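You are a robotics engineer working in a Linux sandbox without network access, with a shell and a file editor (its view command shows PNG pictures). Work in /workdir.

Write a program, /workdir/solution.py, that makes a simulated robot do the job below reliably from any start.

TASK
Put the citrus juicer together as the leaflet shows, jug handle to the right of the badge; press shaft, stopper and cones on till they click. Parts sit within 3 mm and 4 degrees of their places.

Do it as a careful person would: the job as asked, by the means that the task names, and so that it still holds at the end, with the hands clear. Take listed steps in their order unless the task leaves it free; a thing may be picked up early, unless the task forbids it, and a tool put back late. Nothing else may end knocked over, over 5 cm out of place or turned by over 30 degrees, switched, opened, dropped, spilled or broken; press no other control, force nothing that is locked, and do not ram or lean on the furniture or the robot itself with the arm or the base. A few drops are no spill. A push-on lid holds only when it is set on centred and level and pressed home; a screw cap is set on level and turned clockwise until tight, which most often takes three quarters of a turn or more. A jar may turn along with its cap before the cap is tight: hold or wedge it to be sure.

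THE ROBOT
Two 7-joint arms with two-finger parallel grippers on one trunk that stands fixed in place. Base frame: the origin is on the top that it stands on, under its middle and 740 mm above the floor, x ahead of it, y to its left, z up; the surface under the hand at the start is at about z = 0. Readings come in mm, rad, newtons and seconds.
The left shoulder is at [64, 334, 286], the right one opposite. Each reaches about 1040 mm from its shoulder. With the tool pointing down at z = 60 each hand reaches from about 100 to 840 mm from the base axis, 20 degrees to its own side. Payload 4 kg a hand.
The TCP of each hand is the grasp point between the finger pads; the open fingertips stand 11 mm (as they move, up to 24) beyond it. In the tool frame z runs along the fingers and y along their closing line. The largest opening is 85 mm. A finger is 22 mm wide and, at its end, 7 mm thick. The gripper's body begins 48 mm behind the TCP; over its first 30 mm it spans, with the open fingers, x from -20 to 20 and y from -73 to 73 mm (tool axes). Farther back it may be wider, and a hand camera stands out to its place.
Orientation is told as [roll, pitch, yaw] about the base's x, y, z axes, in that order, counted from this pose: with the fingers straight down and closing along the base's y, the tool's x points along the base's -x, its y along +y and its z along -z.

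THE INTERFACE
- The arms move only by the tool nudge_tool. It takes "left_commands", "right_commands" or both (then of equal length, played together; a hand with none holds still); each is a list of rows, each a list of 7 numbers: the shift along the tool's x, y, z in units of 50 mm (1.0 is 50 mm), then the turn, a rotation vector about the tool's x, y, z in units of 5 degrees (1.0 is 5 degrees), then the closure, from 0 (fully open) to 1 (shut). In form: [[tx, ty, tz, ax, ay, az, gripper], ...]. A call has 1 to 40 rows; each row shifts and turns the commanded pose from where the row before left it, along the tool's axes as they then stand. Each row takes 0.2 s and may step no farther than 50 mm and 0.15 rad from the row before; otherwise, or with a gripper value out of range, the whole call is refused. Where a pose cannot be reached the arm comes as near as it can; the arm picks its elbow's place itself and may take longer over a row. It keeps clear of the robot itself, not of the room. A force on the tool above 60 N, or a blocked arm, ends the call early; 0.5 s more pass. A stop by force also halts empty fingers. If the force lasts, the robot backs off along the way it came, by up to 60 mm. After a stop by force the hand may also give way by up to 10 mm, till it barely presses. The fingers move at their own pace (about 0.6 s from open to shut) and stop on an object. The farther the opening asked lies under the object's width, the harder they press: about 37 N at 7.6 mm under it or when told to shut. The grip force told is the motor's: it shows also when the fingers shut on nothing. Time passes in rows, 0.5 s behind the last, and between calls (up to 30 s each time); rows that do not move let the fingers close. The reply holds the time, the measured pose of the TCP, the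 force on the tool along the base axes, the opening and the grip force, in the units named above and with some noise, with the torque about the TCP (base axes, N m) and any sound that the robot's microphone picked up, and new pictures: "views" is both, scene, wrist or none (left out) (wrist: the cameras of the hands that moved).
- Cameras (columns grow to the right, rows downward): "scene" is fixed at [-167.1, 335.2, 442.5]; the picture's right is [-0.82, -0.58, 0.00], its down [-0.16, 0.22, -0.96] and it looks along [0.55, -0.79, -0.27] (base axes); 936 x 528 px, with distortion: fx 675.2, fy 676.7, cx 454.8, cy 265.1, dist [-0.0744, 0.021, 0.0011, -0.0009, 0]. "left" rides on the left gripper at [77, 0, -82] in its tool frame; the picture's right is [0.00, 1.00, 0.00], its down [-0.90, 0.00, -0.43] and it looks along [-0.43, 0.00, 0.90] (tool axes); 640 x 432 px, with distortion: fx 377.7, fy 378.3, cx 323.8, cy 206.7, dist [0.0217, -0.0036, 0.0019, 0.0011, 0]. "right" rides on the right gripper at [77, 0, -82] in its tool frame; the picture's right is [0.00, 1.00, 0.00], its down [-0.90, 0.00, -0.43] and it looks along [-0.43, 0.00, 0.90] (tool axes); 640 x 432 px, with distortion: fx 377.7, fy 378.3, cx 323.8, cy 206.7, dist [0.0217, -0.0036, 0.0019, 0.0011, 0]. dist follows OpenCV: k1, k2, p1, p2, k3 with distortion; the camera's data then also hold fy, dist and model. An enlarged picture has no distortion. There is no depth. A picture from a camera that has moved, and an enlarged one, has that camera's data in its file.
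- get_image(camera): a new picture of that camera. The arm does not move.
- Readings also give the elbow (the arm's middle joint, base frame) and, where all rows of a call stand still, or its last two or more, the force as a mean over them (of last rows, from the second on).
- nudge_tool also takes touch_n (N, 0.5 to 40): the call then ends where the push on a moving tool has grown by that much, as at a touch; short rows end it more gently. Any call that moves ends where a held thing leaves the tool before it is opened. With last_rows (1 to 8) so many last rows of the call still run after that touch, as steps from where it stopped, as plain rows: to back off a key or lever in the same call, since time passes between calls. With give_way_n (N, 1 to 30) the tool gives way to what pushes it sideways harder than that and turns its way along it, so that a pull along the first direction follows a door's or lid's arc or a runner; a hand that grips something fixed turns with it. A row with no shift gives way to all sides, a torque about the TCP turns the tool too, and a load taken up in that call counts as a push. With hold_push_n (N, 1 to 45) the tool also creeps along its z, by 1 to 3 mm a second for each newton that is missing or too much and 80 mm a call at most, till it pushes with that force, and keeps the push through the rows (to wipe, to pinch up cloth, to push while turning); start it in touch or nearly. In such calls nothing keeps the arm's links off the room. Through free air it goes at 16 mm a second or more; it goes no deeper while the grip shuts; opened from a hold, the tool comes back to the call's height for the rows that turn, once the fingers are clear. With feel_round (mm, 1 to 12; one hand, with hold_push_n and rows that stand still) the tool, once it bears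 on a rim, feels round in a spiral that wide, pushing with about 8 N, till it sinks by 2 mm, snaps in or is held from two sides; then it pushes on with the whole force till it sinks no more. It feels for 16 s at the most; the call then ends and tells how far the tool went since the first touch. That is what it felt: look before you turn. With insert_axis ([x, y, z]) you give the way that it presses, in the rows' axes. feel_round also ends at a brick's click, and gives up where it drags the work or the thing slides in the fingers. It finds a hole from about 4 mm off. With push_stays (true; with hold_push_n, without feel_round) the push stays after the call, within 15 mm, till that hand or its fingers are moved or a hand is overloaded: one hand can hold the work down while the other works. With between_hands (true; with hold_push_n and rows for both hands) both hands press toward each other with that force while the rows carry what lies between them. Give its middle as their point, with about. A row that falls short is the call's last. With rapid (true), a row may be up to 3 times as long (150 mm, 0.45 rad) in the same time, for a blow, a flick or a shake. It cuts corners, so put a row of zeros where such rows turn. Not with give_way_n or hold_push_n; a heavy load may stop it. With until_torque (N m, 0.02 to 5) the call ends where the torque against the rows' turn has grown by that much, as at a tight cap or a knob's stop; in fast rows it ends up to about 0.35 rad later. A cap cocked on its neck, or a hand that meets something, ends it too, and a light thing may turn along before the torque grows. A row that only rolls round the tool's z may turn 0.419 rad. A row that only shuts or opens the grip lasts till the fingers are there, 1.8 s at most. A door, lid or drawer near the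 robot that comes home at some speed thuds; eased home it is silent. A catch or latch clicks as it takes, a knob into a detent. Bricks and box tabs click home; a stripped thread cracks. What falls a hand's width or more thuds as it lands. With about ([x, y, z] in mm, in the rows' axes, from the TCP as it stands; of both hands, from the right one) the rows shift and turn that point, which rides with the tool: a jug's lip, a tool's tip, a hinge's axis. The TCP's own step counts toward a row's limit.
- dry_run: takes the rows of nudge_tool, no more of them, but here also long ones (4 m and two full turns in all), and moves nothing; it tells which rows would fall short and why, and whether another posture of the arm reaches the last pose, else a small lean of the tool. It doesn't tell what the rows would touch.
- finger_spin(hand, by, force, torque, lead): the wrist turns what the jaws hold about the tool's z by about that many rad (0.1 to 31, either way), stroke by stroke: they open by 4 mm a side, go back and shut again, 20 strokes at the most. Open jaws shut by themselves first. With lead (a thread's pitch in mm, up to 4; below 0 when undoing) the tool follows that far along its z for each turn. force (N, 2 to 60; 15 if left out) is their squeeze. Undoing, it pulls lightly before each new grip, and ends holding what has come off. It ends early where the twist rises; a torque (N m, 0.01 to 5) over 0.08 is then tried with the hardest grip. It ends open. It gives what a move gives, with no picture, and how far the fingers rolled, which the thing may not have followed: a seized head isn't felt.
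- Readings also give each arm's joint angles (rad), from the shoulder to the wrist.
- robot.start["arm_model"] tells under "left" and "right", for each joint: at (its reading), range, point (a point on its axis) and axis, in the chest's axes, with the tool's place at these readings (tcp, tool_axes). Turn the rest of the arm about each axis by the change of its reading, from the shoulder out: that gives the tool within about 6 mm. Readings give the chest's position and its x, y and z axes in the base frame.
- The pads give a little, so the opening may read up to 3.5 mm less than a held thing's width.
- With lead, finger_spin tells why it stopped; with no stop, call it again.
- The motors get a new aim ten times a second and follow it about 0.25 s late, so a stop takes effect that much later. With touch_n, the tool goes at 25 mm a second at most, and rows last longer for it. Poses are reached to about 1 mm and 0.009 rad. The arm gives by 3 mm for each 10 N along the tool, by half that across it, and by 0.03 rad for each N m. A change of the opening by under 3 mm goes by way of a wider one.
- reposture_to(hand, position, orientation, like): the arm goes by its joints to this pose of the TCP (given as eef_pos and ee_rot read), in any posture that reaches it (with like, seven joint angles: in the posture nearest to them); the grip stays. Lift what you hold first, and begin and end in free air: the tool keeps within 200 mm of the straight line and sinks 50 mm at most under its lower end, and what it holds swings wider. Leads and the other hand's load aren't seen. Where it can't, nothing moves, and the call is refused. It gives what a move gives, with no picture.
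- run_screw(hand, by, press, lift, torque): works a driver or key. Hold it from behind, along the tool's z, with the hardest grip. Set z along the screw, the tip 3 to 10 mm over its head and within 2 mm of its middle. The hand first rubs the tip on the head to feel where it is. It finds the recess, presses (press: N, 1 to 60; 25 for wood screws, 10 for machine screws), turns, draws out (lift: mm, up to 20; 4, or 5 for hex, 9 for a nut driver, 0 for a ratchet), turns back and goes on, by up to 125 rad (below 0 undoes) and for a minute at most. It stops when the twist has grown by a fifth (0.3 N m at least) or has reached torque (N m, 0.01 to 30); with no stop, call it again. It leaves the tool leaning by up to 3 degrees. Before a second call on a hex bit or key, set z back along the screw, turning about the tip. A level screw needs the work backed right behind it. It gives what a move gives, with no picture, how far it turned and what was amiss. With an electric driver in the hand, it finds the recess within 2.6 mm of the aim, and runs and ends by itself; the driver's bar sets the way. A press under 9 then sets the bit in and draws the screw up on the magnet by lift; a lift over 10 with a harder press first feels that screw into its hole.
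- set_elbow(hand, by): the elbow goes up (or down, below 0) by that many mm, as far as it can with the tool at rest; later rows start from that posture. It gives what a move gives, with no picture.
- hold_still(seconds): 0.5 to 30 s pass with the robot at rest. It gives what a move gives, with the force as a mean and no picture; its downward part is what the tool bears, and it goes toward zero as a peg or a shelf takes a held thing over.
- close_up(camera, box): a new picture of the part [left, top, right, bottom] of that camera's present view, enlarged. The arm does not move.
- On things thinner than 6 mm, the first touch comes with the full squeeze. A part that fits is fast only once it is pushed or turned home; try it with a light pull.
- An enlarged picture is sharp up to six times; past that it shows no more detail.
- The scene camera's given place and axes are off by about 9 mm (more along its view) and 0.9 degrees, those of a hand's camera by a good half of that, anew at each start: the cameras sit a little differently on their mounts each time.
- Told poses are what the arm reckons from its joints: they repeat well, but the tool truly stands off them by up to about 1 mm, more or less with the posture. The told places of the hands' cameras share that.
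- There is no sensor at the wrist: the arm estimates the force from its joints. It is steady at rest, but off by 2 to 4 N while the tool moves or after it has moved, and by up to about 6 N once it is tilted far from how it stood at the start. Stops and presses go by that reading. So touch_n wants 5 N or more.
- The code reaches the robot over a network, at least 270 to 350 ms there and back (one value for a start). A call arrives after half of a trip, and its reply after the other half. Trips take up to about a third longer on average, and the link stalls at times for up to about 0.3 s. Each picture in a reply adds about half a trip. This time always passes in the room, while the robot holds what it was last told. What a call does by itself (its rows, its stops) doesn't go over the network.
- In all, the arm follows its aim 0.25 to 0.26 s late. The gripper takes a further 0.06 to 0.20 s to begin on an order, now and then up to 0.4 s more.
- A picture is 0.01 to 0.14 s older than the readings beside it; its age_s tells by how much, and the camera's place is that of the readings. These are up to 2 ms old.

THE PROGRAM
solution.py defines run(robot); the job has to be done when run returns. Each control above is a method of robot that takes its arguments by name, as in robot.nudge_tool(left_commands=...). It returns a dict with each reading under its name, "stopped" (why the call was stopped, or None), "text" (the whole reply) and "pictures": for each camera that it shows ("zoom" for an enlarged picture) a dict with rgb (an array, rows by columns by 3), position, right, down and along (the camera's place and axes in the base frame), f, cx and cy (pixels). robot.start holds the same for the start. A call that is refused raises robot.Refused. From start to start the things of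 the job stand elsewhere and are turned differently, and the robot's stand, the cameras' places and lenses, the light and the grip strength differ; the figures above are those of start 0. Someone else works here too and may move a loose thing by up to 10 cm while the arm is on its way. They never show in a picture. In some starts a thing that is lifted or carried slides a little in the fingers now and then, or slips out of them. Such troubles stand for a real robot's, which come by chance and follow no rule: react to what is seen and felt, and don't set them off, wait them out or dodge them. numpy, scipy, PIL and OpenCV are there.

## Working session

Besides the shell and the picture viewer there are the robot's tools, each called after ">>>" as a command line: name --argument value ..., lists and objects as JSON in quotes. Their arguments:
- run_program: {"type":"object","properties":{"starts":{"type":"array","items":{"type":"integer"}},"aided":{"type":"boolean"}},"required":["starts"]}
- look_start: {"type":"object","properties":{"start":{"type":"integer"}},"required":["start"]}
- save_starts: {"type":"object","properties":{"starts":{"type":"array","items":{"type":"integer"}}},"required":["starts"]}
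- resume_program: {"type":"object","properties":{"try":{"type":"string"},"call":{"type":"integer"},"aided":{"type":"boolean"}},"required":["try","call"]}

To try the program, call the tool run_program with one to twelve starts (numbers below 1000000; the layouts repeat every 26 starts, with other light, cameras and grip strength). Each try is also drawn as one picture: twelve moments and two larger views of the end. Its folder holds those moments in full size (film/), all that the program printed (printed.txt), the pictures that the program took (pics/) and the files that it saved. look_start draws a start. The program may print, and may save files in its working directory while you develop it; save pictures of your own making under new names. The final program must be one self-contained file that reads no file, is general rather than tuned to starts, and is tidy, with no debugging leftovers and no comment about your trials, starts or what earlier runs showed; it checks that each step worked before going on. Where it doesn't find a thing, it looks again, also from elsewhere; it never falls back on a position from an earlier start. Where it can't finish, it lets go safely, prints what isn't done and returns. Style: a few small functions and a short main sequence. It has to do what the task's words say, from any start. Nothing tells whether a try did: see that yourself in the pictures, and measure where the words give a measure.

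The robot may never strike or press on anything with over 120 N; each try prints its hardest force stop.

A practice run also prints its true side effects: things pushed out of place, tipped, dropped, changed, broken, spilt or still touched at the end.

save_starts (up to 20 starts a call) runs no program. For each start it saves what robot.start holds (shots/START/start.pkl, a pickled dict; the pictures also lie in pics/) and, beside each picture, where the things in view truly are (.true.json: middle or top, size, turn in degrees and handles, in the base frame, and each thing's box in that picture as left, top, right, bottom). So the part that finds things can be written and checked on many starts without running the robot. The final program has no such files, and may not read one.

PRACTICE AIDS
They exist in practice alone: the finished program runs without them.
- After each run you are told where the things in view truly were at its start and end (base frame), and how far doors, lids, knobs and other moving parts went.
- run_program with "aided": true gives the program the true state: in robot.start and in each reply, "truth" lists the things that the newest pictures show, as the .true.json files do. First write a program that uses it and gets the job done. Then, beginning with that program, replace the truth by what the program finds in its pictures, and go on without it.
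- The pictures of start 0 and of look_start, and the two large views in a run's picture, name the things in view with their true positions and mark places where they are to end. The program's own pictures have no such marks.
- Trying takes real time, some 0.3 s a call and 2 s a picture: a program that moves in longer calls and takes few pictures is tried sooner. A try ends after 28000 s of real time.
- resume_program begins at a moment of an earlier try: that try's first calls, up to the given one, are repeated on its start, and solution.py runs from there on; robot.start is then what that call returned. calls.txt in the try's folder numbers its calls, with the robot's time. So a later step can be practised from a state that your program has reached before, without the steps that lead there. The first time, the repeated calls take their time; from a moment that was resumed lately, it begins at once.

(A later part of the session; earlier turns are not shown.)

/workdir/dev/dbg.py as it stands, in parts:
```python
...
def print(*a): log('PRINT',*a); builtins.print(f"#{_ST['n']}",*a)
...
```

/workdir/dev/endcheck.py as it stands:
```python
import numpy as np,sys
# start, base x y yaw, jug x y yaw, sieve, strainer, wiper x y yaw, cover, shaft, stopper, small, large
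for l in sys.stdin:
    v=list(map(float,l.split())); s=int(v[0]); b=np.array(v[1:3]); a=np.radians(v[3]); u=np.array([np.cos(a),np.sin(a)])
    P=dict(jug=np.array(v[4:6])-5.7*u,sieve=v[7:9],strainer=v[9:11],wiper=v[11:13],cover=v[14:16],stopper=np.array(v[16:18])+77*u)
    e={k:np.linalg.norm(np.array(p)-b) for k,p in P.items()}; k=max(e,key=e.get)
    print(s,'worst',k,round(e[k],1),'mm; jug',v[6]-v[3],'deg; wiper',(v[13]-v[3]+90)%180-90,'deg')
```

View /workdir/runs/103_start419/film.png

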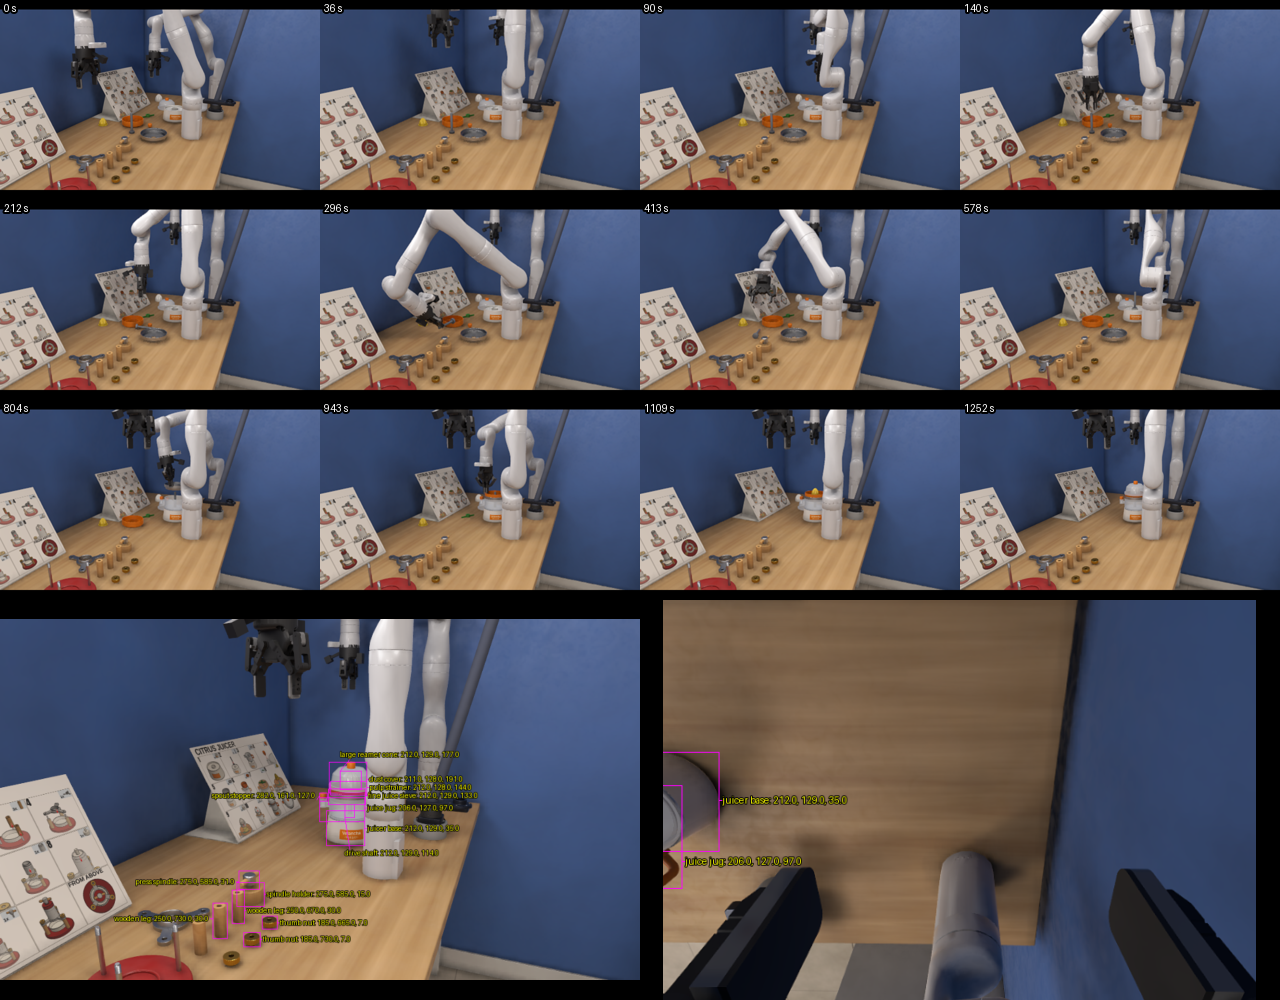

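>>> run_program --starts '[428,429,430,431,432,433,434,435,436,437,438,439]'

```text
start 428: the program ran to its end; ended at 814 s after 387 calls; force stops 0; side effects: none; picture: runs/104_start428/film.png
truly, at the start (base frame, mm): juicer base middle [207.0, -546.0, 35.0], turned -176.0 degrees; juice jug middle [210.0, -804.0, 35.0], turned 52.0 degrees; fine juice sieve middle [290.0, -374.0, 14.0], turned 5.0 degrees; pulp strainer middle [446.0, -333.0, 17.0], turned -82.0 degrees; pulp wiper middle [455.0, -500.0, 8.0], turned -105.0 degrees; dust cover middle [423.0, -784.0, 37.0], turned -112.0 degrees; drive shaft middle [341.0, -624.0, 52.0], turned 148.0 degrees; spout stopper middle [474.0, -655.0, 11.0], turned 10.0 degrees; small reamer cone middle [277.0, -241.0, 20.0], turned -140.0 degrees; large reamer cone middle [252.0, -1009.0, 27.0], turned -32.0 degrees; press spindle middle [325.0, -65.0, 31.0], turned -90.0 degrees; spindle holder middle [325.0, -65.0, 15.0], turned -90.0 degrees; three-armed plate middle [427.0, 85.0, 9.0], turned -90.0 degrees
truly, at the end (base frame, mm): juicer base middle [207.0, -546.0, 35.0], turned -176.0 degrees; juice jug middle [201.0, -546.0, 97.0], turned -176.0 degrees; fine juice sieve middle [208.0, -546.0, 133.0], turned -130.0 degrees; pulp strainer middle [208.0, -546.0, 144.0], turned -170.0 degrees; pulp wiper middle [207.0, -546.0, 138.0], turned -176.0 degrees; dust cover middle [209.0, -546.0, 191.0], turned -108.0 degrees; drive shaft middle [207.0, -546.0, 114.0], turned 167.0 degrees; spout stopper middle [284.0, -541.0, 127.0], turned -33.0 degrees; small reamer cone middle [207.0, -546.0, 167.0], turned 134.0 degrees; large reamer cone middle [207.0, -546.0, 177.0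], turned -15.0 degrees
Setback: the hand has met something or lost its load

start 429: the program ran to its end; ended at 1105 s after 497 calls; force stops 0; side effects: none; picture: runs/104_start429/film.png
truly, at the start (base frame, mm): juicer base middle [272.0, 48.0, 35.0], turned -76.0 degrees; juice jug middle [201.0, -145.0, 35.0], turned 160.0 degrees; fine juice sieve middle [245.0, 269.0, 14.0], turned 105.0 degrees; pulp strainer middle [432.0, 271.0, 17.0], turned -85.0 degrees; pulp wiper middle [466.0, 60.0, 8.0], turned 52.0 degrees; dust cover middle [406.0, -222.0, 37.0], turned -78.0 degrees; drive shaft middle [412.0, 145.0, 52.0], turned 159.0 degrees; spout stopper middle [478.0, -25.0, 11.0], turned 144.0 degrees; small reamer cone middle [364.0, 401.0, 20.0], turned 67.0 degrees; large reamer cone middle [402.0, -385.0, 27.0], turned -166.0 degrees; press spindle middle [325.0, 535.0, 31.0], turned -90.0 degrees; spindle holder middle [325.0, 535.0, 15.0], turned -90.0 degrees; juicer leaflet middle [629.0, 40.0, 133.0], turned -90.0 degrees; wooden leg middle [300.0, 620.0, 30.0], turned -90.0 degrees; wooden leg middle [300.0, 680.0, 30.0], turned -90.0 degrees; three-armed plate middle [427.0, 685.0, 9.0], turned -90.0 degrees
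truly, at the end (base frame, mm): juicer base middle [272.0, 48.0, 35.0], turned -76.0 degrees; juice jug middle [275.0, 42.0, 97.0], turned -76.0 degrees; fine juice sieve middle [273.0, 48.0, 133.0], turned -46.0 degrees; pulp strainer middle [273.0, 49.0, 144.0], turned -161.0 degrees; pulp wiper middle [272.0, 48.0, 138.0], turned 104.0 degrees; dust cover middle [273.0, 49.0, 191.0], turned -4.0 degrees; drive shaft middle [272.0, 48.0, 114.0], turned 76.0 degrees; spout stopper middle [255.0, 123.0, 127.0], turned 159.0 degrees; small reamer cone middle [272.0, 48.0, 167.0], turned 50.0 degrees; large reamer cone middle [272.0, 48.0, 177.0], turned -136.0 degrees; press spindle middle [325.0, 535.0, 31.0], turned -90.0 degrees; spindle holder middle [325.0, 535.0, 15.0], turned -90.0 degrees
Setback: the hand has met something or lost its load
Setback: the juice jug has slid askew in the fingers
Setback: the juice jug is not where it was

start 430: the program ran to its end; ended at 851 s after 391 calls; force stops 0; side effects: none; picture: runs/104_start430/film.png
truly, at the start (base frame, mm): juicer base middle [278.0, -510.0, 35.0], turned 3.0 degrees; juice jug middle [108.0, -701.0, 35.0], turned 79.0 degrees; fine juice sieve middle [249.0, -117.0, 14.0], turned -95.0 degrees; pulp strainer middle [350.0, -317.0, 17.0], turned -174.0 degrees; pulp wiper middle [420.0, -472.0, 8.0], turned -165.0 degrees; dust cover middle [437.0, -631.0, 37.0], turned -93.0 degrees; drive shaft middle [463.0, -309.0, 52.0], turned -64.0 degrees; spout stopper middle [244.0, -384.0, 11.0], turned 167.0 degrees; small reamer cone middle [377.0, -138.0, 20.0], turned -33.0 degrees; large reamer cone middle [470.0, -752.0, 27.0], turned -87.0 degrees; press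 spindle middle [325.0, 35.0, 31.0], turned -90.0 degrees; spindle holder middle [325.0, 35.0, 15.0], turned -90.0 degrees; juicer leaflet middle [633.0, -430.0, 133.0], turned -90.0 degrees; wooden leg middle [300.0, 120.0, 30.0], turned -90.0 degrees; three-armed plate middle [427.0, 185.0, 9.0], turned -90.0 degrees; wooden leg middle [300.0, 180.0, 30.0], turned -90.0 degrees
truly, at the end (base frame, mm): juicer base middle [278.0, -510.0, 35.0], turned 3.0 degrees; juice jug middle [284.0, -510.0, 97.0], turned 3.0 degrees; fine juice sieve middle [277.0, -510.0, 133.0], turned -138.0 degrees; pulp strainer middle [277.0, -510.0, 144.0], turned 174.0 degrees; pulp wiper middle [278.0, -510.0, 138.0], turned -178.0 degrees; dust cover middle [277.0, -510.0, 191.0], turned -75.0 degrees; drive shaft middle [278.0, -510.0, 114.0], turned -76.0 degrees; spout stopper middle [201.0, -514.0, 127.0], turned 93.0 degrees; small reamer cone middle [278.0, -510.0, 167.0], turned -30.0 degrees; large reamer cone middle [278.0, -510.0, 177.0], turned -86.0 degrees
Setback: the large reamer cone is not where it was

start 431: the program ran to its end; ended at 821 s after 393 calls; force stops 0; side effects: none; picture: runs/104_start431/film.png
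truly, at the start (base frame, mm): juicer base middle [313.0, 41.0, 35.0], turned -91.0 degrees; fine juice sieve middle [139.0, 184.0, 14.0], turned -158.0 degrees; pulp strainer middle [450.0, 197.0, 17.0], turned -82.0 degrees; pulp wiper middle [291.0, 174.0, 8.0], turned 38.0 degrees; dust cover middle [402.0, -118.0, 37.0], turned -84.0 degrees; drive shaft middle [434.0, 48.0, 52.0], turned -101.0 degrees; spout stopper middle [476.0, -241.0, 11.0], turned -80.0 degrees; small reamer cone middle [407.0, 339.0, 20.0], turned 135.0 degrees; large reamer cone middle [418.0, -308.0, 27.0], turned -161.0 degrees; press spindle middle [325.0, 535.0, 31.0], turned -90.0 degrees; three-armed plate middle [427.0, 685.0, 9.0], turned -90.0 degrees; wooden leg middle [300.0, 620.0, 30.0], turned -90.0 degrees; spindle holder middle [325.0, 535.0, 15.0], turned -90.0 degrees; juicer leaflet middle [632.0, 32.0, 133.0], turned -90.0 degrees; pasta press leaflet middle [629.0, 870.0, 133.0], turned -90.0 degrees; pasta press base middle [320.0, 870.0, 48.0], turned -90.0 degrees
truly, at the end (base frame, mm): juicer base middle [313.0, 41.0, 35.0], turned -91.0 degrees; juice jug middle [314.0, 35.0, 97.0], turned -90.0 degrees; fine juice sieve middle [313.0, 40.0, 133.0], turned -172.0 degrees; pulp strainer middle [313.0, 41.0, 144.0], turned 8.0 degrees; pulp wiper middle [314.0, 41.0, 138.0], turned 90.0 degrees; dust cover middle [313.0, 40.0, 191.0], turned -40.0 degrees; drive shaft middle [313.0, 41.0, 114.0], turned -72.0 degrees; spout stopper middle [314.0, 118.0, 127.0], turned -52.0 degrees; small reamer cone middle [313.0, 41.0, 167.0], turned 45.0 degrees; large reamer cone middle [313.0, 41.0, 177.0], turned -118.0 degrees; wooden leg middle [300.0, 620.0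, 30.0], turned -90.0 degrees; press spindle middle [325.0, 535.0, 31.0], turned -90.0 degrees; thumb nut middle [235.0, 615.0, 7.0], turned -90.0 degrees; thumb nut middle [235.0, 680.0, 7.0], turned -90.0 degrees

start 432: the program ran to its end; ended at 880 s after 394 calls; force stops 0; side effects: none; picture: runs/104_start432/film.png
truly, at the start (base frame, mm): juicer base middle [175.0, -13.0, 35.0], turned -115.0 degrees; juice jug middle [208.0, -310.0, 35.0], turned -88.0 degrees; fine juice sieve middle [181.0, 210.0, 14.0], turned 17.0 degrees; pulp strainer middle [345.0, 209.0, 17.0], turned -86.0 degrees; pulp wiper middle [365.0, 80.0, 8.0], turned -93.0 degrees; dust cover middle [360.0, -215.0, 37.0], turned -90.0 degrees; drive shaft middle [351.0, -34.0, 52.0], turned -116.0 degrees; spout stopper middle [203.0, -177.0, 11.0], turned 137.0 degrees; small reamer cone middle [314.0, 362.0, 20.0], turned 67.0 degrees; large reamer cone middle [310.0, -460.0, 27.0], turned -23.0 degrees; juicer leaflet middle [538.0, -29.0, 133.0], turned -91.0 degrees; three-armed plate middle [327.0, 635.0, 9.0], turned -90.0 degrees; wooden leg middle [200.0, 570.0, 30.0], turned -90.0 degrees; wooden leg middle [200.0, 630.0, 30.0], turned -90.0 degrees; pasta press leaflet middle [529.0, 820.0, 133.0], turned -90.0 degrees
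truly, at the end (base frame, mm): juicer base middle [175.0, -13.0, 35.0], turned -115.0 degrees; juice jug middle [171.0, -18.0, 97.0], turned -115.0 degrees; fine juice sieve middle [174.0, -13.0, 133.0], turned 156.0 degrees; pulp strainer middle [174.0, -13.0, 144.0], turned -127.0 degrees; pulp wiper middle [175.0, -14.0, 138.0], turned -114.0 degrees; dust cover middle [174.0, -12.0, 191.0], turned -10.0 degrees; drive shaft middle [175.0, -13.0, 114.0], turned -111.0 degrees; spout stopper middle [206.0, 57.0, 127.0], turned 124.0 degrees; small reamer cone middle [175.0, -13.0, 167.0], turned -46.0 degrees; large reamer cone middle [175.0, -13.0, 177.0], turned -50.0 degrees; press spindle middle [225.0, 485.0, 31.0], turned -90.0 degrees; spindle holder middle [225.0, 485.0, 15.0], turned -90.0 degrees; three-armed plate middle [327.0, 635.0, 9.0], turned -90.0 degrees

start 433: the program ran to its end; ended at 942 s after 430 calls; force stops 0; side effects: none; picture: runs/104_start433/film.png
truly, at the start (base frame, mm): juicer base middle [215.0, 40.0, 35.0], turned -90.0 degrees; juice jug middle [169.0, -158.0, 35.0], turned -127.0 degrees; fine juice sieve middle [45.0, 167.0, 14.0], turned -105.0 degrees; pulp strainer middle [254.0, 305.0, 17.0], turned -82.0 degrees; pulp wiper middle [335.0, 46.0, 8.0], turned 87.0 degrees; dust cover middle [356.0, -154.0, 37.0], turned -89.0 degrees; drive shaft middle [390.0, 16.0, 52.0], turned -175.0 degrees; spout stopper middle [87.0, 10.0, 11.0], turned -168.0 degrees; small reamer cone middle [401.0, 404.0, 20.0], turned 25.0 degrees; large reamer cone middle [383.0, -334.0, 27.0], turned -29.0 degrees; juicer leaflet middle [533.0, 56.0, 133.0], turned -91.0 degrees; press spindle middle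 [225.0, 535.0, 31.0], turned -90.0 degrees; spindle holder middle [225.0, 535.0, 15.0], turned -90.0 degrees; wooden leg middle [200.0, 620.0, 30.0], turned -90.0 degrees; three-armed plate middle [327.0, 685.0, 9.0], turned -90.0 degrees; wooden leg middle [200.0, 680.0, 30.0], turned -90.0 degrees
truly, at the end (base frame, mm): juicer base middle [215.0, 40.0, 35.0], turned -90.0 degrees; juice jug middle [215.0, 34.0, 97.0], turned -90.0 degrees; fine juice sieve middle [214.0, 40.0, 133.0], turned -120.0 degrees; pulp strainer middle [214.0, 40.0, 144.0], turned -51.0 degrees; pulp wiper middle [215.0, 40.0, 138.0], turned 90.0 degrees; dust cover middle [216.0, 40.0, 191.0], turned -29.0 degrees; drive shaft middle [215.0, 40.0, 114.0], turned -130.0 degrees; spout stopper middle [215.0, 117.0, 127.0], turned -154.0 degrees; small reamer cone middle [215.0, 40.0, 167.0], turned -65.0 degrees; large reamer cone middle [215.0, 40.0, 177.0], turned 33.0 degrees; press spindle middle [225.0, 535.0, 31.0], turned -90.0 degrees; wooden leg middle [200.0, 620.0, 30.0], turned -90.0 degrees; wooden leg middle [200.0, 680.0, 30.0], turned -90.0 degrees; wooden leg middle [200.0, 740.0, 30.0], turned -90.0 degrees; thumb nut middle [135.0, 615.0, 7.0], turned -90.0 degrees; thumb nut middle [135.0, 680.0, 7.0], turned -90.0 degrees
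Setback: the spout stopper has slid askew in the fingers

start 434: the program ran to its end; ended at 1465 s after 649 calls; force stops 0; side effects: none; picture: runs/104_start434/film.png
truly, at the start (base frame, mm): juicer base middle [230.0, 94.0, 35.0], turned -102.0 degrees; juice jug middle [192.0, -137.0, 35.0], turned -156.0 degrees; fine juice sieve middle [253.0, 325.0, 14.0], turned -174.0 degrees; pulp strainer middle [401.0, 312.0, 17.0], turned -91.0 degrees; pulp wiper middle [403.0, 38.0, 8.0], turned -82.0 degrees; dust cover middle [392.0, -95.0, 37.0], turned -86.0 degrees; drive shaft middle [99.0, 136.0, 52.0], turned -139.0 degrees; spout stopper middle [384.0, 174.0, 11.0], turned 148.0 degrees; small reamer cone middle [354.0, 463.0, 20.0], turned -31.0 degrees; large reamer cone middle [308.0, -284.0, 27.0], turned 65.0 degrees; press spindle middle [275.0, 585.0, 31.0], turned -90.0 degrees; juicer leaflet middle [579.0, 90.0, 133.0], turned -90.0 degrees; spindle holder middle [275.0, 585.0, 15.0], turned -90.0 degrees; wooden leg middle [250.0, 670.0, 30.0], turned -90.0 degrees; three-armed plate middle [377.0, 735.0, 9.0], turned -90.0 degrees; wooden leg middle [250.0, 730.0, 30.0], turned -90.0 degrees
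truly, at the end (base frame, mm): juicer base middle [230.0, 94.0, 35.0], turned -102.0 degrees; juice jug middle [229.0, 88.0, 97.0], turned -102.0 degrees; fine juice sieve middle [230.0, 94.0, 133.0], turned 1.0 degrees; pulp strainer middle [231.0, 94.0, 144.0], turned -118.0 degrees; pulp wiper middle [231.0, 94.0, 138.0], turned -101.0 degrees; dust cover middle [231.0, 95.0, 191.0], turned -48.0 degrees; drive shaft middle [230.0, 94.0, 114.0], turned 99.0 degrees; spout stopper middle [246.0, 169.0, 127.0], turned 150.0 degrees; large reamer cone middle [230.0, 94.0, 177.0], turned 71.0 degrees; press spindle middle [275.0, 585.0, 31.0], turned -90.0 degrees; wooden leg middle [250.0, 670.0, 30.0], turned -90.0 degrees; wooden leg middle [250.0, 730.0, 30.0], turned -90.0 degrees; thumb nut middle [185.0, 665.0, 7.0], turned -90.0 degrees; spindle holder middle [275.0, 585.0, 15.0], turned -90.0 degrees; thumb nut middle [185.0, 730.0, 7.0], turned -90.0 degrees; wooden leg middle [250.0, 790.0, 30.0], turned -90.0 degrees
Setback: the hand has met something or lost its load
Setback: the hand has met something or lost its load
Setback: the hand has met something or lost its load
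Setback: the fine juice sieve has slid askew in the fingers

start 435: the program ran to its end; ended at 972 s after 431 calls; force stops 0; side effects: none; picture: runs/104_start435/film.png
truly, at the start (base frame, mm): juicer base middle [298.0, -356.0, 35.0], turned -96.0 degrees; juice jug middle [204.0, -666.0, 35.0], turned 53.0 degrees; fine juice sieve middle [184.0, -97.0, 14.0], turned 143.0 degrees; pulp strainer middle [409.0, -140.0, 17.0], turned -170.0 degrees; pulp wiper middle [227.0, -234.0, 8.0], turned -6.0 degrees; dust cover middle [460.0, -565.0, 37.0], turned -90.0 degrees; drive shaft middle [337.0, -475.0, 52.0], turned -168.0 degrees; spout stopper middle [486.0, -427.0, 11.0], turned -134.0 degrees; small reamer cone middle [502.0, 31.0, 20.0], turned 47.0 degrees; large reamer cone middle [379.0, -728.0, 27.0], turned 11.0 degrees; press spindle middle [325.0, 135.0, 31.0], turned -90.0 degrees; juicer leaflet middle [637.0, -330.0, 133.0], turned -89.0 degrees; spindle holder middle [325.0, 135.0, 15.0], turned -90.0 degrees
truly, at the end (base frame, mm): juicer base middle [298.0, -356.0, 35.0], turned -96.0 degrees; juice jug middle [298.0, -362.0, 97.0], turned -96.0 degrees; fine juice sieve middle [299.0, -356.0, 133.0], turned -44.0 degrees; pulp strainer middle [299.0, -356.0, 144.0], turned 138.0 degrees; pulp wiper middle [298.0, -356.0, 138.0], turned -96.0 degrees; dust cover middle [300.0, -356.0, 191.0], turned -51.0 degrees; drive shaft middle [298.0, -356.0, 114.0], turned -130.0 degrees; spout stopper middle [307.0, -279.0, 127.0], turned -63.0 degrees; large reamer cone middle [298.0, -356.0, 177.0], turned 94.0 degrees
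Setback: the juice jug is not where it was

start 436: the program ran to its end; ended at 805 s after 376 calls; force stops 0; side effects: none; picture: runs/104_start436/film.png
truly, at the start (base frame, mm): juicer base middle [239.0, 99.0, 35.0], turned -174.0 degrees; juice jug middle [246.0, -101.0, 35.0], turned -170.0 degrees; fine juice sieve middle [199.0, 302.0, 14.0], turned 18.0 degrees; pulp strainer middle [405.0, 282.0, 17.0], turned -59.0 degrees; pulp wiper middle [448.0, 59.0, 8.0], turned -18.0 degrees; dust cover middle [451.0, -121.0, 37.0], turned -97.0 degrees; drive shaft middle [366.0, 109.0, 52.0], turned -47.0 degrees; spout stopper middle [524.0, -289.0, 11.0], turned -86.0 degrees; small reamer cone middle [403.0, 420.0, 20.0], turned -26.0 degrees; large reamer cone middle [338.0, -259.0, 27.0], turned -113.0 degrees; press spindle middle [325.0, 535.0, 31.0], turned -90.0 degrees; spindle holder middle [325.0, 535.0, 15.0], turned -90.0 degrees; wooden leg middle [300.0, 620.0, 30.0], turned -90.0 degrees; juicer leaflet middle [634.0, 21.0, 133.0], turned -91.0 degrees; wooden leg middle [300.0, 680.0, 30.0], turned -90.0 degrees; thumb nut middle [235.0, 615.0, 7.0], turned -90.0 degrees
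truly, at the end (base frame, mm): juicer base middle [239.0, 99.0, 35.0], turned -174.0 degrees; juice jug middle [233.0, 99.0, 97.0], turned -174.0 degrees; fine juice sieve middle [239.0, 100.0, 133.0], turned -7.0 degrees; pulp strainer middle [239.0, 100.0, 144.0], turned -24.0 degrees; pulp wiper middle [239.0, 100.0, 138.0], turned 6.0 degrees; dust cover middle [240.0, 101.0, 191.0], turned -46.0 degrees; drive shaft middle [239.0, 99.0, 114.0], turned -9.0 degrees; spout stopper middle [316.0, 108.0, 127.0], turned -50.0 degrees; large reamer cone middle [239.0, 99.0, 177.0], turned -31.0 degrees; wooden leg middle [300.0, 620.0, 30.0], turned -90.0 degrees; wooden leg middle [300.0, 680.0, 30.0], turned -90.0 degrees; press spindle middle [325.0, 535.0, 31.0], turned -90.0 degrees; thumb nut middle [235.0, 615.0, 7.0], turned -90.0 degrees; thumb nut middle [235.0, 680.0, 7.0], turned -90.0 degrees; wooden leg middle [300.0, 740.0, 30.0], turned -90.0 degrees

start 437: the program ran to its end; ended at 1128 s after 511 calls; force stops 0; side effects: none; picture: runs/104_start437/film.png
truly, at the start (base frame, mm): juicer base middle [210.0, -245.0, 35.0], turned -40.0 degrees; juice jug middle [319.0, -437.0, 35.0], turned 119.0 degrees; fine juice sieve middle [92.0, -117.0, 14.0], turned 150.0 degrees; pulp strainer middle [233.0, 229.0, 17.0], turned -109.0 degrees; pulp wiper middle [344.0, -111.0, 8.0], turned 114.0 degrees; dust cover middle [492.0, -251.0, 37.0], turned -70.0 degrees; drive shaft middle [260.0, 6.0, 52.0], turned 95.0 degrees; spout stopper middle [359.0, -303.0, 11.0], turned 101.0 degrees; small reamer cone middle [113.0, 132.0, 20.0], turned 78.0 degrees; large reamer cone middle [599.0, -342.0, 27.0], turned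 94.0 degrees; juicer leaflet middle [487.0, 49.0, 133.0], turned -45.0 degrees
truly, at the end (base frame, mm): juicer base middle [210.0, -245.0, 35.0], turned -40.0 degrees; juice jug middle [214.0, -248.0, 97.0], turned -40.0 degrees; fine juice sieve middle [209.0, -244.0, 133.0], turned -142.0 degrees; pulp strainer middle [209.0, -244.0, 144.0], turned -43.0 degrees; pulp wiper middle [210.0, -245.0, 138.0], turned 141.0 degrees; dust cover middle [209.0, -243.0, 191.0], turned -20.0 degrees; drive shaft middle [210.0, -245.0, 114.0], turned 117.0 degrees; spout stopper middle [151.0, -194.0, 127.0], turned -133.0 degrees; small reamer cone middle [210.0, -245.0, 167.0], turned 84.0 degrees; large reamer cone middle [210.0, -245.0, 177.0], turned 144.0 degrees; juicer leaflet middle [487.0, 49.0, 133.0], turned -45.0 degrees
Setback: the juice jug has slid askew in the fingers
Setback: the hand has met something or lost its load
Setback: the hand has met something or lost its load

start 438: the program ran to its end; ended at 892 s after 430 calls; force stops 0; side effects: none; picture: runs/104_start438/film.png
truly, at the start (base frame, mm): juicer base middle [266.0, -168.0, 35.0], turned 111.0 degrees; juice jug middle [280.0, -420.0, 35.0], turned 112.0 degrees; fine juice sieve middle [261.0, 45.0, 14.0], turned 170.0 degrees; pulp strainer middle [434.0, 64.0, 17.0], turned -90.0 degrees; pulp wiper middle [405.0, -75.0, 8.0], turned 105.0 degrees; dust cover middle [460.0, -365.0, 37.0], turned -90.0 degrees; drive shaft middle [462.0, 180.0, 52.0], turned 169.0 degrees; spout stopper middle [494.0, -170.0, 11.0], turned 137.0 degrees; small reamer cone middle [311.0, 174.0, 20.0], turned -149.0 degrees; large reamer cone middle [318.0, -593.0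, 27.0], turned 126.0 degrees; press spindle middle [325.0, 335.0, 31.0], turned -90.0 degrees; juicer leaflet middle [634.0, -130.0, 133.0], turned -91.0 degrees; spindle holder middle [325.0, 335.0, 15.0], turned -90.0 degrees; wooden leg middle [300.0, 420.0, 30.0], turned -90.0 degrees; wooden leg middle [300.0, 480.0, 30.0], turned -90.0 degrees; thumb nut middle [235.0, 415.0, 7.0], turned -90.0 degrees
truly, at the end (base frame, mm): juicer base middle [266.0, -168.0, 35.0], turned 111.0 degrees; juice jug middle [264.0, -162.0, 97.0], turned 110.0 degrees; fine juice sieve middle [266.0, -168.0, 133.0], turned 136.0 degrees; pulp strainer middle [267.0, -168.0, 144.0], turned -114.0 degrees; pulp wiper middle [267.0, -168.0, 138.0], turned 110.0 degrees; dust cover middle [460.0, -365.0, 37.0], turned -90.0 degrees; drive shaft middle [266.0, -168.0, 114.0], turned -122.0 degrees; spout stopper middle [293.0, -240.0, 127.0], turned -156.0 degrees; small reamer cone middle [266.0, -168.0, 167.0], turned -128.0 degrees; large reamer cone middle [111.0, -269.0, 24.0], turned 11.0 degrees; wooden leg middle [300.0, 480.0, 30.0], turned -90.0 degrees
Setback: the hand has met something or lost its load
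Setback: the hand has met something or lost its load
Setback: the large reamer cone is out of reach
Setback: the large reamer cone is out of reach
Setback: the large reamer cone is out of reach
Setback: the large reamer cone is out of reach
Setback: the large reamer cone is out of reach
Giving up: too many setbacks. Not done: large reamer cone, dust cover

start 439: the program ran to its end; ended at 832 s after 394 calls; force stops 0; side effects: none; picture: runs/104_start439/film.png
truly, at the start (base frame, mm): juicer base middle [289.0, -671.0, 35.0], turned 161.0 degrees; juice jug middle [255.0, -950.0, 35.0], turned 103.0 degrees; fine juice sieve middle [234.0, -478.0, 14.0], turned -116.0 degrees; pulp strainer middle [411.0, -455.0, 17.0], turned -91.0 degrees; pulp wiper middle [461.0, -619.0, 8.0], turned -105.0 degrees; dust cover middle [440.0, -858.0, 37.0], turned -102.0 degrees; drive shaft middle [350.0, -287.0, 52.0], turned 144.0 degrees; spout stopper middle [217.0, -788.0, 11.0], turned -6.0 degrees; small reamer cone middle [443.0, -307.0, 20.0], turned -3.0 degrees; large reamer cone middle [483.0, -1008.0, 27.0], turned -85.0 degrees; pasta press leaflet middle [629.0, 170.0, 133.0], turned -90.0 degrees; three-armed plate middle [427.0, -15.0, 9.0], turned -90.0 degrees; wooden leg middle [300.0, -20.0, 30.0], turned -90.0 degrees; press spindle middle [325.0, -165.0, 31.0], turned -90.0 degrees; wooden leg middle [300.0, -80.0, 30.0], turned -90.0 degrees; spindle holder middle [325.0, -165.0, 15.0], turned -90.0 degrees
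truly, at the end (base frame, mm): juicer base middle [289.0, -671.0, 35.0], turned 161.0 degrees; juice jug middle [283.0, -670.0, 97.0], turned 160.0 degrees; fine juice sieve middle [289.0, -672.0, 133.0], turned 148.0 degrees; pulp strainer middle [289.0, -672.0, 144.0], turned -124.0 degrees; pulp wiper middle [290.0, -672.0, 138.0], turned -19.0 degrees; dust cover middle [290.0, -673.0, 191.0], turned -61.0 degrees; drive shaft middle [289.0, -671.0, 114.0], turned 95.0 degrees; spout stopper middle [362.0, -698.0, 127.0], turned 49.0 degrees; small reamer cone middle [289.0, -671.0, 167.0], turned -6.0 degrees; large reamer cone middle [289.0, -671.0, 177.0], turned -73.0 degrees
Setback: the fine juice sieve is not where it was
```

>>> run_program --starts '[440,441]'

```text
start 440: the program ran to its end; ended at 959 s after 449 calls; force stops 0; side effects: none; picture: runs/105_start440/film.png
truly, at the start (base frame, mm): juicer base middle [322.0, 61.0, 35.0], turned -89.0 degrees; juice jug middle [288.0, -133.0, 35.0], turned 85.0 degrees; fine juice sieve middle [271.0, 365.0, 14.0], turned -58.0 degrees; pulp strainer middle [440.0, 310.0, 17.0], turned -90.0 degrees; pulp wiper middle [424.0, 1.0, 8.0], turned 90.0 degrees; dust cover middle [443.0, -150.0, 37.0], turned -82.0 degrees; drive shaft middle [434.0, 171.0, 52.0], turned 70.0 degrees; spout stopper middle [316.0, 200.0, 11.0], turned 69.0 degrees; small reamer cone middle [551.0, 385.0, 20.0], turned -163.0 degrees; large reamer cone middle [496.0, -316.0, 27.0], turned -68.0 degrees; press spindle middle [325.0, 585.0, 31.0], turned -90.0 degrees; juicer leaflet middle [629.0, 90.0, 133.0], turned -90.0 degrees; spindle holder middle [325.0, 585.0, 15.0], turned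 -90.0 degrees; wooden leg middle [300.0, 670.0, 30.0], turned -90.0 degrees; wooden leg middle [300.0, 730.0, 30.0], turned -90.0 degrees; three-armed plate middle [427.0, 735.0, 9.0], turned -90.0 degrees
truly, at the end (base frame, mm): juicer base middle [295.0, 114.0, 35.0], turned -89.0 degrees; juice jug middle [296.0, 107.0, 97.0], turned -88.0 degrees; fine juice sieve middle [296.0, 114.0, 133.0], turned -178.0 degrees; pulp strainer middle [295.0, 114.0, 144.0], turned -150.0 degrees; pulp wiper middle [296.0, 114.0, 138.0], turned 91.0 degrees; dust cover middle [296.0, 114.0, 191.0], turned -51.0 degrees; drive shaft middle [295.0, 114.0, 114.0], turned 55.0 degrees; spout stopper middle [293.0, 190.0, 127.0], turned -79.0 degrees; small reamer cone middle [295.0, 114.0, 167.0], turned -147.0 degrees; large reamer cone middle [295.0, 114.0, 177.0], turned -65.0 degrees; press spindle middle [325.0, 585.0, 31.0], turned -90.0 degrees; wooden leg middle [300.0, 670.0, 30.0], turned -90.0 degrees; thumb nut middle [235.0, 665.0, 7.0], turned -90.0 degrees; wooden leg middle [300.0, 730.0, 30.0], turned -90.0 degrees; thumb nut middle [235.0, 730.0, 7.0], turned -90.0 degrees; spindle holder middle [325.0, 585.0, 15.0], turned -90.0 degrees
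Setback: the camera's pictures do not agree
Setback: the large reamer cone is not where it was
Setback: the dust cover is not where it was

start 441: the program ran to its end; ended at 844 s after 389 calls; force stops 0; side effects: none; picture: runs/105_start441/film.png
truly, at the start (base frame, mm): juicer base middle [315.0, -658.0, 35.0], turned -87.0 degrees; juice jug middle [183.0, -893.0, 35.0], turned 94.0 degrees; fine juice sieve middle [226.0, -471.0, 14.0], turned -178.0 degrees; pulp strainer middle [535.0, -323.0, 17.0], turned 97.0 degrees; pulp wiper middle [446.0, -737.0, 8.0], turned -92.0 degrees; dust cover middle [366.0, -890.0, 37.0], turned 109.0 degrees; drive shaft middle [433.0, -596.0, 52.0], turned 75.0 degrees; spout stopper middle [481.0, -943.0, 11.0], turned 123.0 degrees; small reamer cone middle [341.0, -314.0, 20.0], turned 83.0 degrees; large reamer cone middle [252.0, -1039.0, 27.0], turned 93.0 degrees; three-armed plate middle [427.0, -15.0, 9.0], turned -90.0 degrees; press spindle middle [325.0, -165.0, 31.0], turned -90.0 degrees; wooden leg middle [300.0, -80.0, 30.0], turned -90.0 degrees; pasta press leaflet middle [629.0, 170.0, 133.0], turned -90.0 degrees; spindle holder middle [325.0, -165.0, 15.0], turned -90.0 degrees; pasta press base middle [320.0, 170.0, 48.0], turned -90.0 degrees
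truly, at the end (base frame, mm): juicer base middle [315.0, -658.0, 35.0], turned -87.0 degrees; juice jug middle [315.0, -665.0, 97.0], turned -86.0 degrees; fine juice sieve middle [314.0, -659.0, 133.0], turned -160.0 degrees; pulp strainer middle [314.0, -659.0, 144.0], turned 102.0 degrees; pulp wiper middle [314.0, -659.0, 138.0], turned -86.0 degrees; dust cover middle [314.0, -659.0, 191.0], turned 114.0 degrees; spout stopper middle [310.0, -582.0, 127.0], turned -85.0 degrees; small reamer cone middle [315.0, -658.0, 167.0], turned 74.0 degrees; large reamer cone middle [315.0, -658.0, 177.0], turned 99.0 degrees
Setback: the dust cover is not where it was
```

View /workdir/runs/104_start438/film.png

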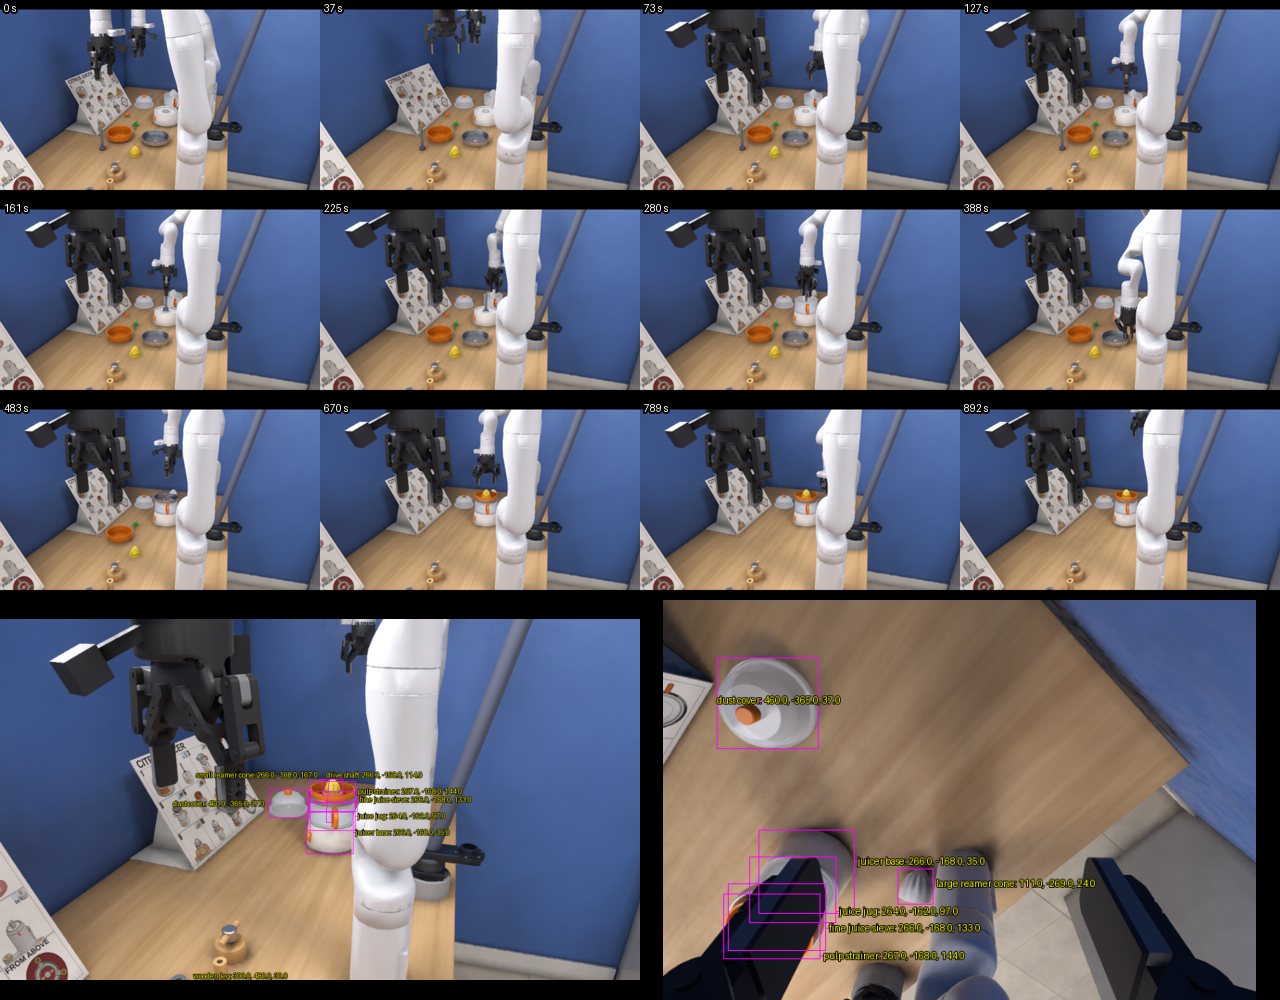

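```bash
cd /workdir && python3 dev/endcheck.py <<'E'
428 207 -546 -176 201 -546 -176 208 -546 208 -546 207 -546 -176 209 -546 284 -541
429 272 48 -76 275 42 -76 273 48 273 49 272 48 104 273 49 255 123
430 278 -510 3 284 -510 3 277 -510 277 -510 278 -510 -178 277 -510 201 -514
431 313 41 -91 314 35 -90 313 40 313 41 314 41 90 313 40 314 118
432 175 -13 -115 171 -18 -115 174 -13 174 -13 175 -14 -114 174 -12 206 57
433 215 40 -90 215 34 -90 214 40 214 40 215 40 90 216 40 215 117
434 230 94 -102 229 88 -102 230 94 231 94 231 94 -101 231 95 246 169
435 298 -356 -96 298 -362 -96 299 -356 299 -356 298 -356 -96 300 -356 307 -279
436 239 99 -174 233 99 -174 239 100 239 100 239 100 6 240 101 316 108
437 210 -245 -40 214 -248 -40 209 -244 209 -244 210 -245 141 209 -243 151 -194
439 289 -671 161 283 -670 160 289 -672 289 -672 290 -672 -19 290 -673 362 -698
440 295 114 -89 296 107 -88 296 114 295 114 296 114 91 296 114 293 190
441 315 -658 -87 315 -665 -86 314 -659 314 -659 314 -659 -86 314 -659 310 -582
E
ls runs/104_start438/pics | grep png | tail -50 | tr '\n' ' '; echo; ls runs/105_start440/pics | grep png | head -30 | tr '\n' ' '; echo;  ls runs/104_start436/pics | grep png | tail -40 | tr '\n' ' '; cat dev/mont.py
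```

```text
428 worst cover 2.0 mm; jug 0.0 deg; wiper 0.0 deg
429 worst jug 1.7 mm; jug 0.0 deg; wiper 0.0 deg
430 worst sieve 1.0 mm; jug 0.0 deg; wiper -1.0 deg
431 worst jug 1.1 mm; jug 1.0 deg; wiper 1.0 deg
432 worst jug 1.6 mm; jug 0.0 deg; wiper 1.0 deg
433 worst sieve 1.0 mm; jug 0.0 deg; wiper 0.0 deg
434 worst cover 1.4 mm; jug 0.0 deg; wiper 1.0 deg
435 worst cover 2.0 mm; jug 0.0 deg; wiper 0.0 deg
436 worst cover 2.2 mm; jug 0.0 deg; wiper 0.0 deg
437 worst cover 2.2 mm; jug 0.0 deg; wiper 1.0 deg
439 worst cover 2.2 mm; jug -1.0 deg; wiper 0.0 deg
440 worst jug 1.6 mm; jug 1.0 deg; wiper 0.0 deg
441 worst sieve 1.4 mm; jug 1.0 deg; wiper 1.0 deg
370_zoom.png 372_zoom.png 374_zoom.png 377_zoom.png 380_zoom.png 389_right.png 391_right.png 392_zoom.png 394_right.png 395_zoom.png 397_right.png 398_zoom.png 400_right.png 402_right.png 403_zoom.png 405_right.png 409_right.png 410_zoom.png 415_right.png 417_right.png 418_zoom.png 420_right.png 421_zoom.png 423_right.png 425_right.png 426_zoom.png 432_right.png 434_right.png 435_zoom.png 437_right.png 438_zoom.png 440_right.png 442_right.png 443_zoom.png 448_right.png 451_right.png 452_zoom.png 454_right.png 455_zoom.png 457_right.png 459_right.png 460_zoom.png 465_right.png 467_right.png 468_zoom.png 470_right.png 471_zoom.png 473_right.png 476_right.png 477_zoom.png 
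000_left.png 000_right.png 000_scene.png 002_left.png 005_left.png 008_left.png 011_left.png 014_left.png 016_right.png 019_right.png 022_right.png 025_right.png 028_right.png 032_zoom.png 035_zoom.png 037_zoom.png 040_zoom.png 042_zoom.png 045_zoom.png 047_zoom.png 050_left.png 056_zoom.png 058_zoom.png 061_zoom.png 063_zoom.png 066_zoom.png 068_zoom.png 071_zoom.png 074_left.png 076_left.png 
294_right.png 295_zoom.png 299_zoom.png 301_zoom.png 303_zoom.png 305_zoom.png 307_zoom.png 309_zoom.png 311_zoom.png 314_zoom.png 315_zoom.png 317_zoom.png 320_zoom.png 323_zoom.png 328_zoom.png 329_zoom.png 333_zoom.png 338_left.png 339_zoom.png 343_zoom.png 359_zoom.png 360_zoom.png 362_zoom.png 366_zoom.png 369_zoom.png 372_zoom.png 373_zoom.png 377_zoom.png 383_left.png 384_zoom.png 387_zoom.png 394_zoom.png 395_zoom.png 397_zoom.png 400_zoom.png 404_zoom.png 408_zoom.png 413_zoom.png 419_left.png 420_zoom.png import cv2,numpy as np,sys
# usage: mont.py cols width [r] files...
cols=int(sys.argv[1]);w=int(sys.argv[2]);fs=sys.argv[3:]
rot=fs[0]=='r'
if rot: fs=fs[1:]
T=[]
for f in fs:
    a=cv2.imread(f)
    if rot:a=a[::-1,::-1]
    h=int(w*432/640)
    s=min(w/a.shape[1],h/a.shape[0])
    a=cv2.resize(a,None,fx=s,fy=s,interpolation=cv2.INTER_AREA if s<1 else cv2.INTER_CUBIC)[:h,:w]
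    t=np.zeros((h,w,3),np.uint8);t[:a.shape[0],:a.shape[1]]=a
    cv2.putText(t,f[-34:-4],(2,12),0,.4,(0,255,255));T.append(t)
while len(T)%cols:T.append(T[0]*0)
cv2.imwrite('/workdir/dev/v.png',np.vstack([np.hstack(T[i:i+cols]) for i in range(0,len(T),cols)]))
```

```bash
cd /workdir && F=""; for r in 104_start434 104_start435 104_start436 105_start441; do for w in $(ls runs/$r/pics/*.png | grep -v -e zoom -e scene | tail -8); do :; done; F="$F $(python3 - <<E
import glob,cv2,numpy as np
fs=sorted(glob.glob('/workdir/runs/$r/pics/*.png'))
z=[fs[i+1] for i,f in enumerate(fs[:-1]) if 'zoom' not in f and 'zoom' in fs[i+1]]
def yel(f):
    h=cv2.cvtColor(cv2.imread(f),cv2.COLOR_BGR2HSV); return ((h[...,0]>20)&(h[...,0]<35)&(h[...,1]>140)).mean()
print([f for f in z if yel(f)>0.01][-1])
E
)"; done; P=runs/105_start440/pics; python3 dev/mont.py 4 320 $F $P/028_right.png $P/014_left.png $P/032_zoom.png $P/035_zoom.png $P/037_zoom.png $P/040_zoom.png $P/047_zoom.png $P/056_zoom.png
```

```text
(no output)
```

View /workdir/dev/v.png

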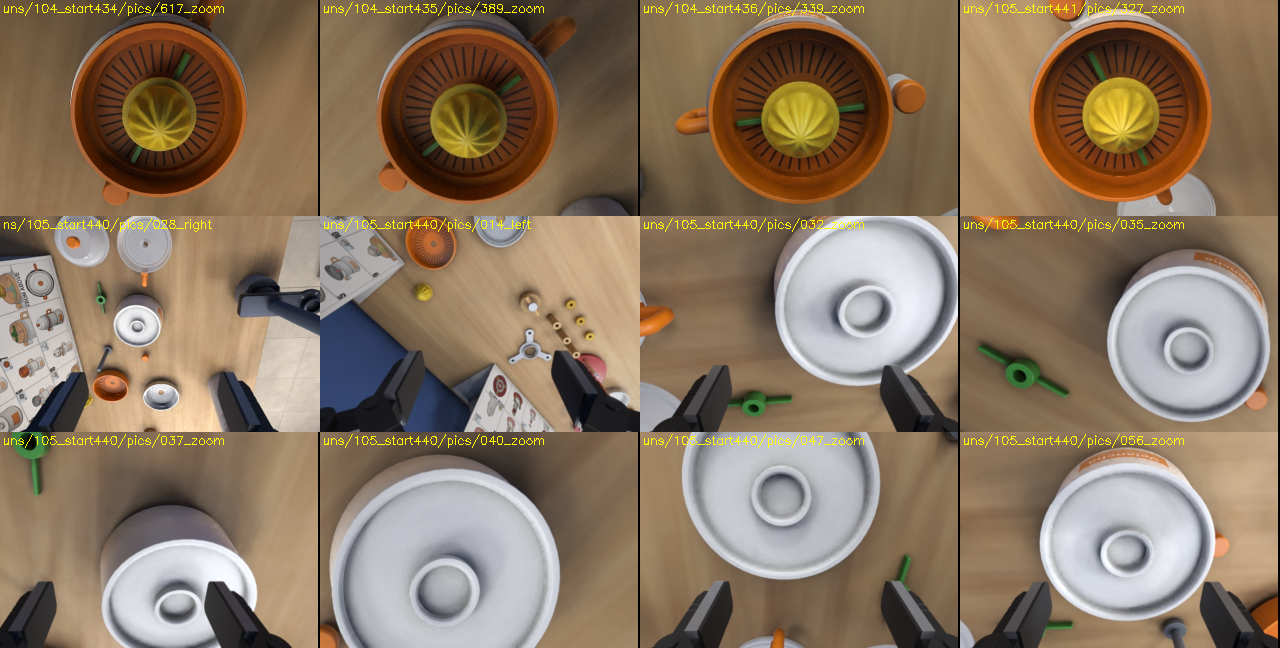

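```bash
cd /workdir && cmp solution.py runs/105_start441/solution.py && cmp solution.py runs/103_start416/solution.py && echo "solution.py is the tested version"
```

```text
solution.py is the tested version
```

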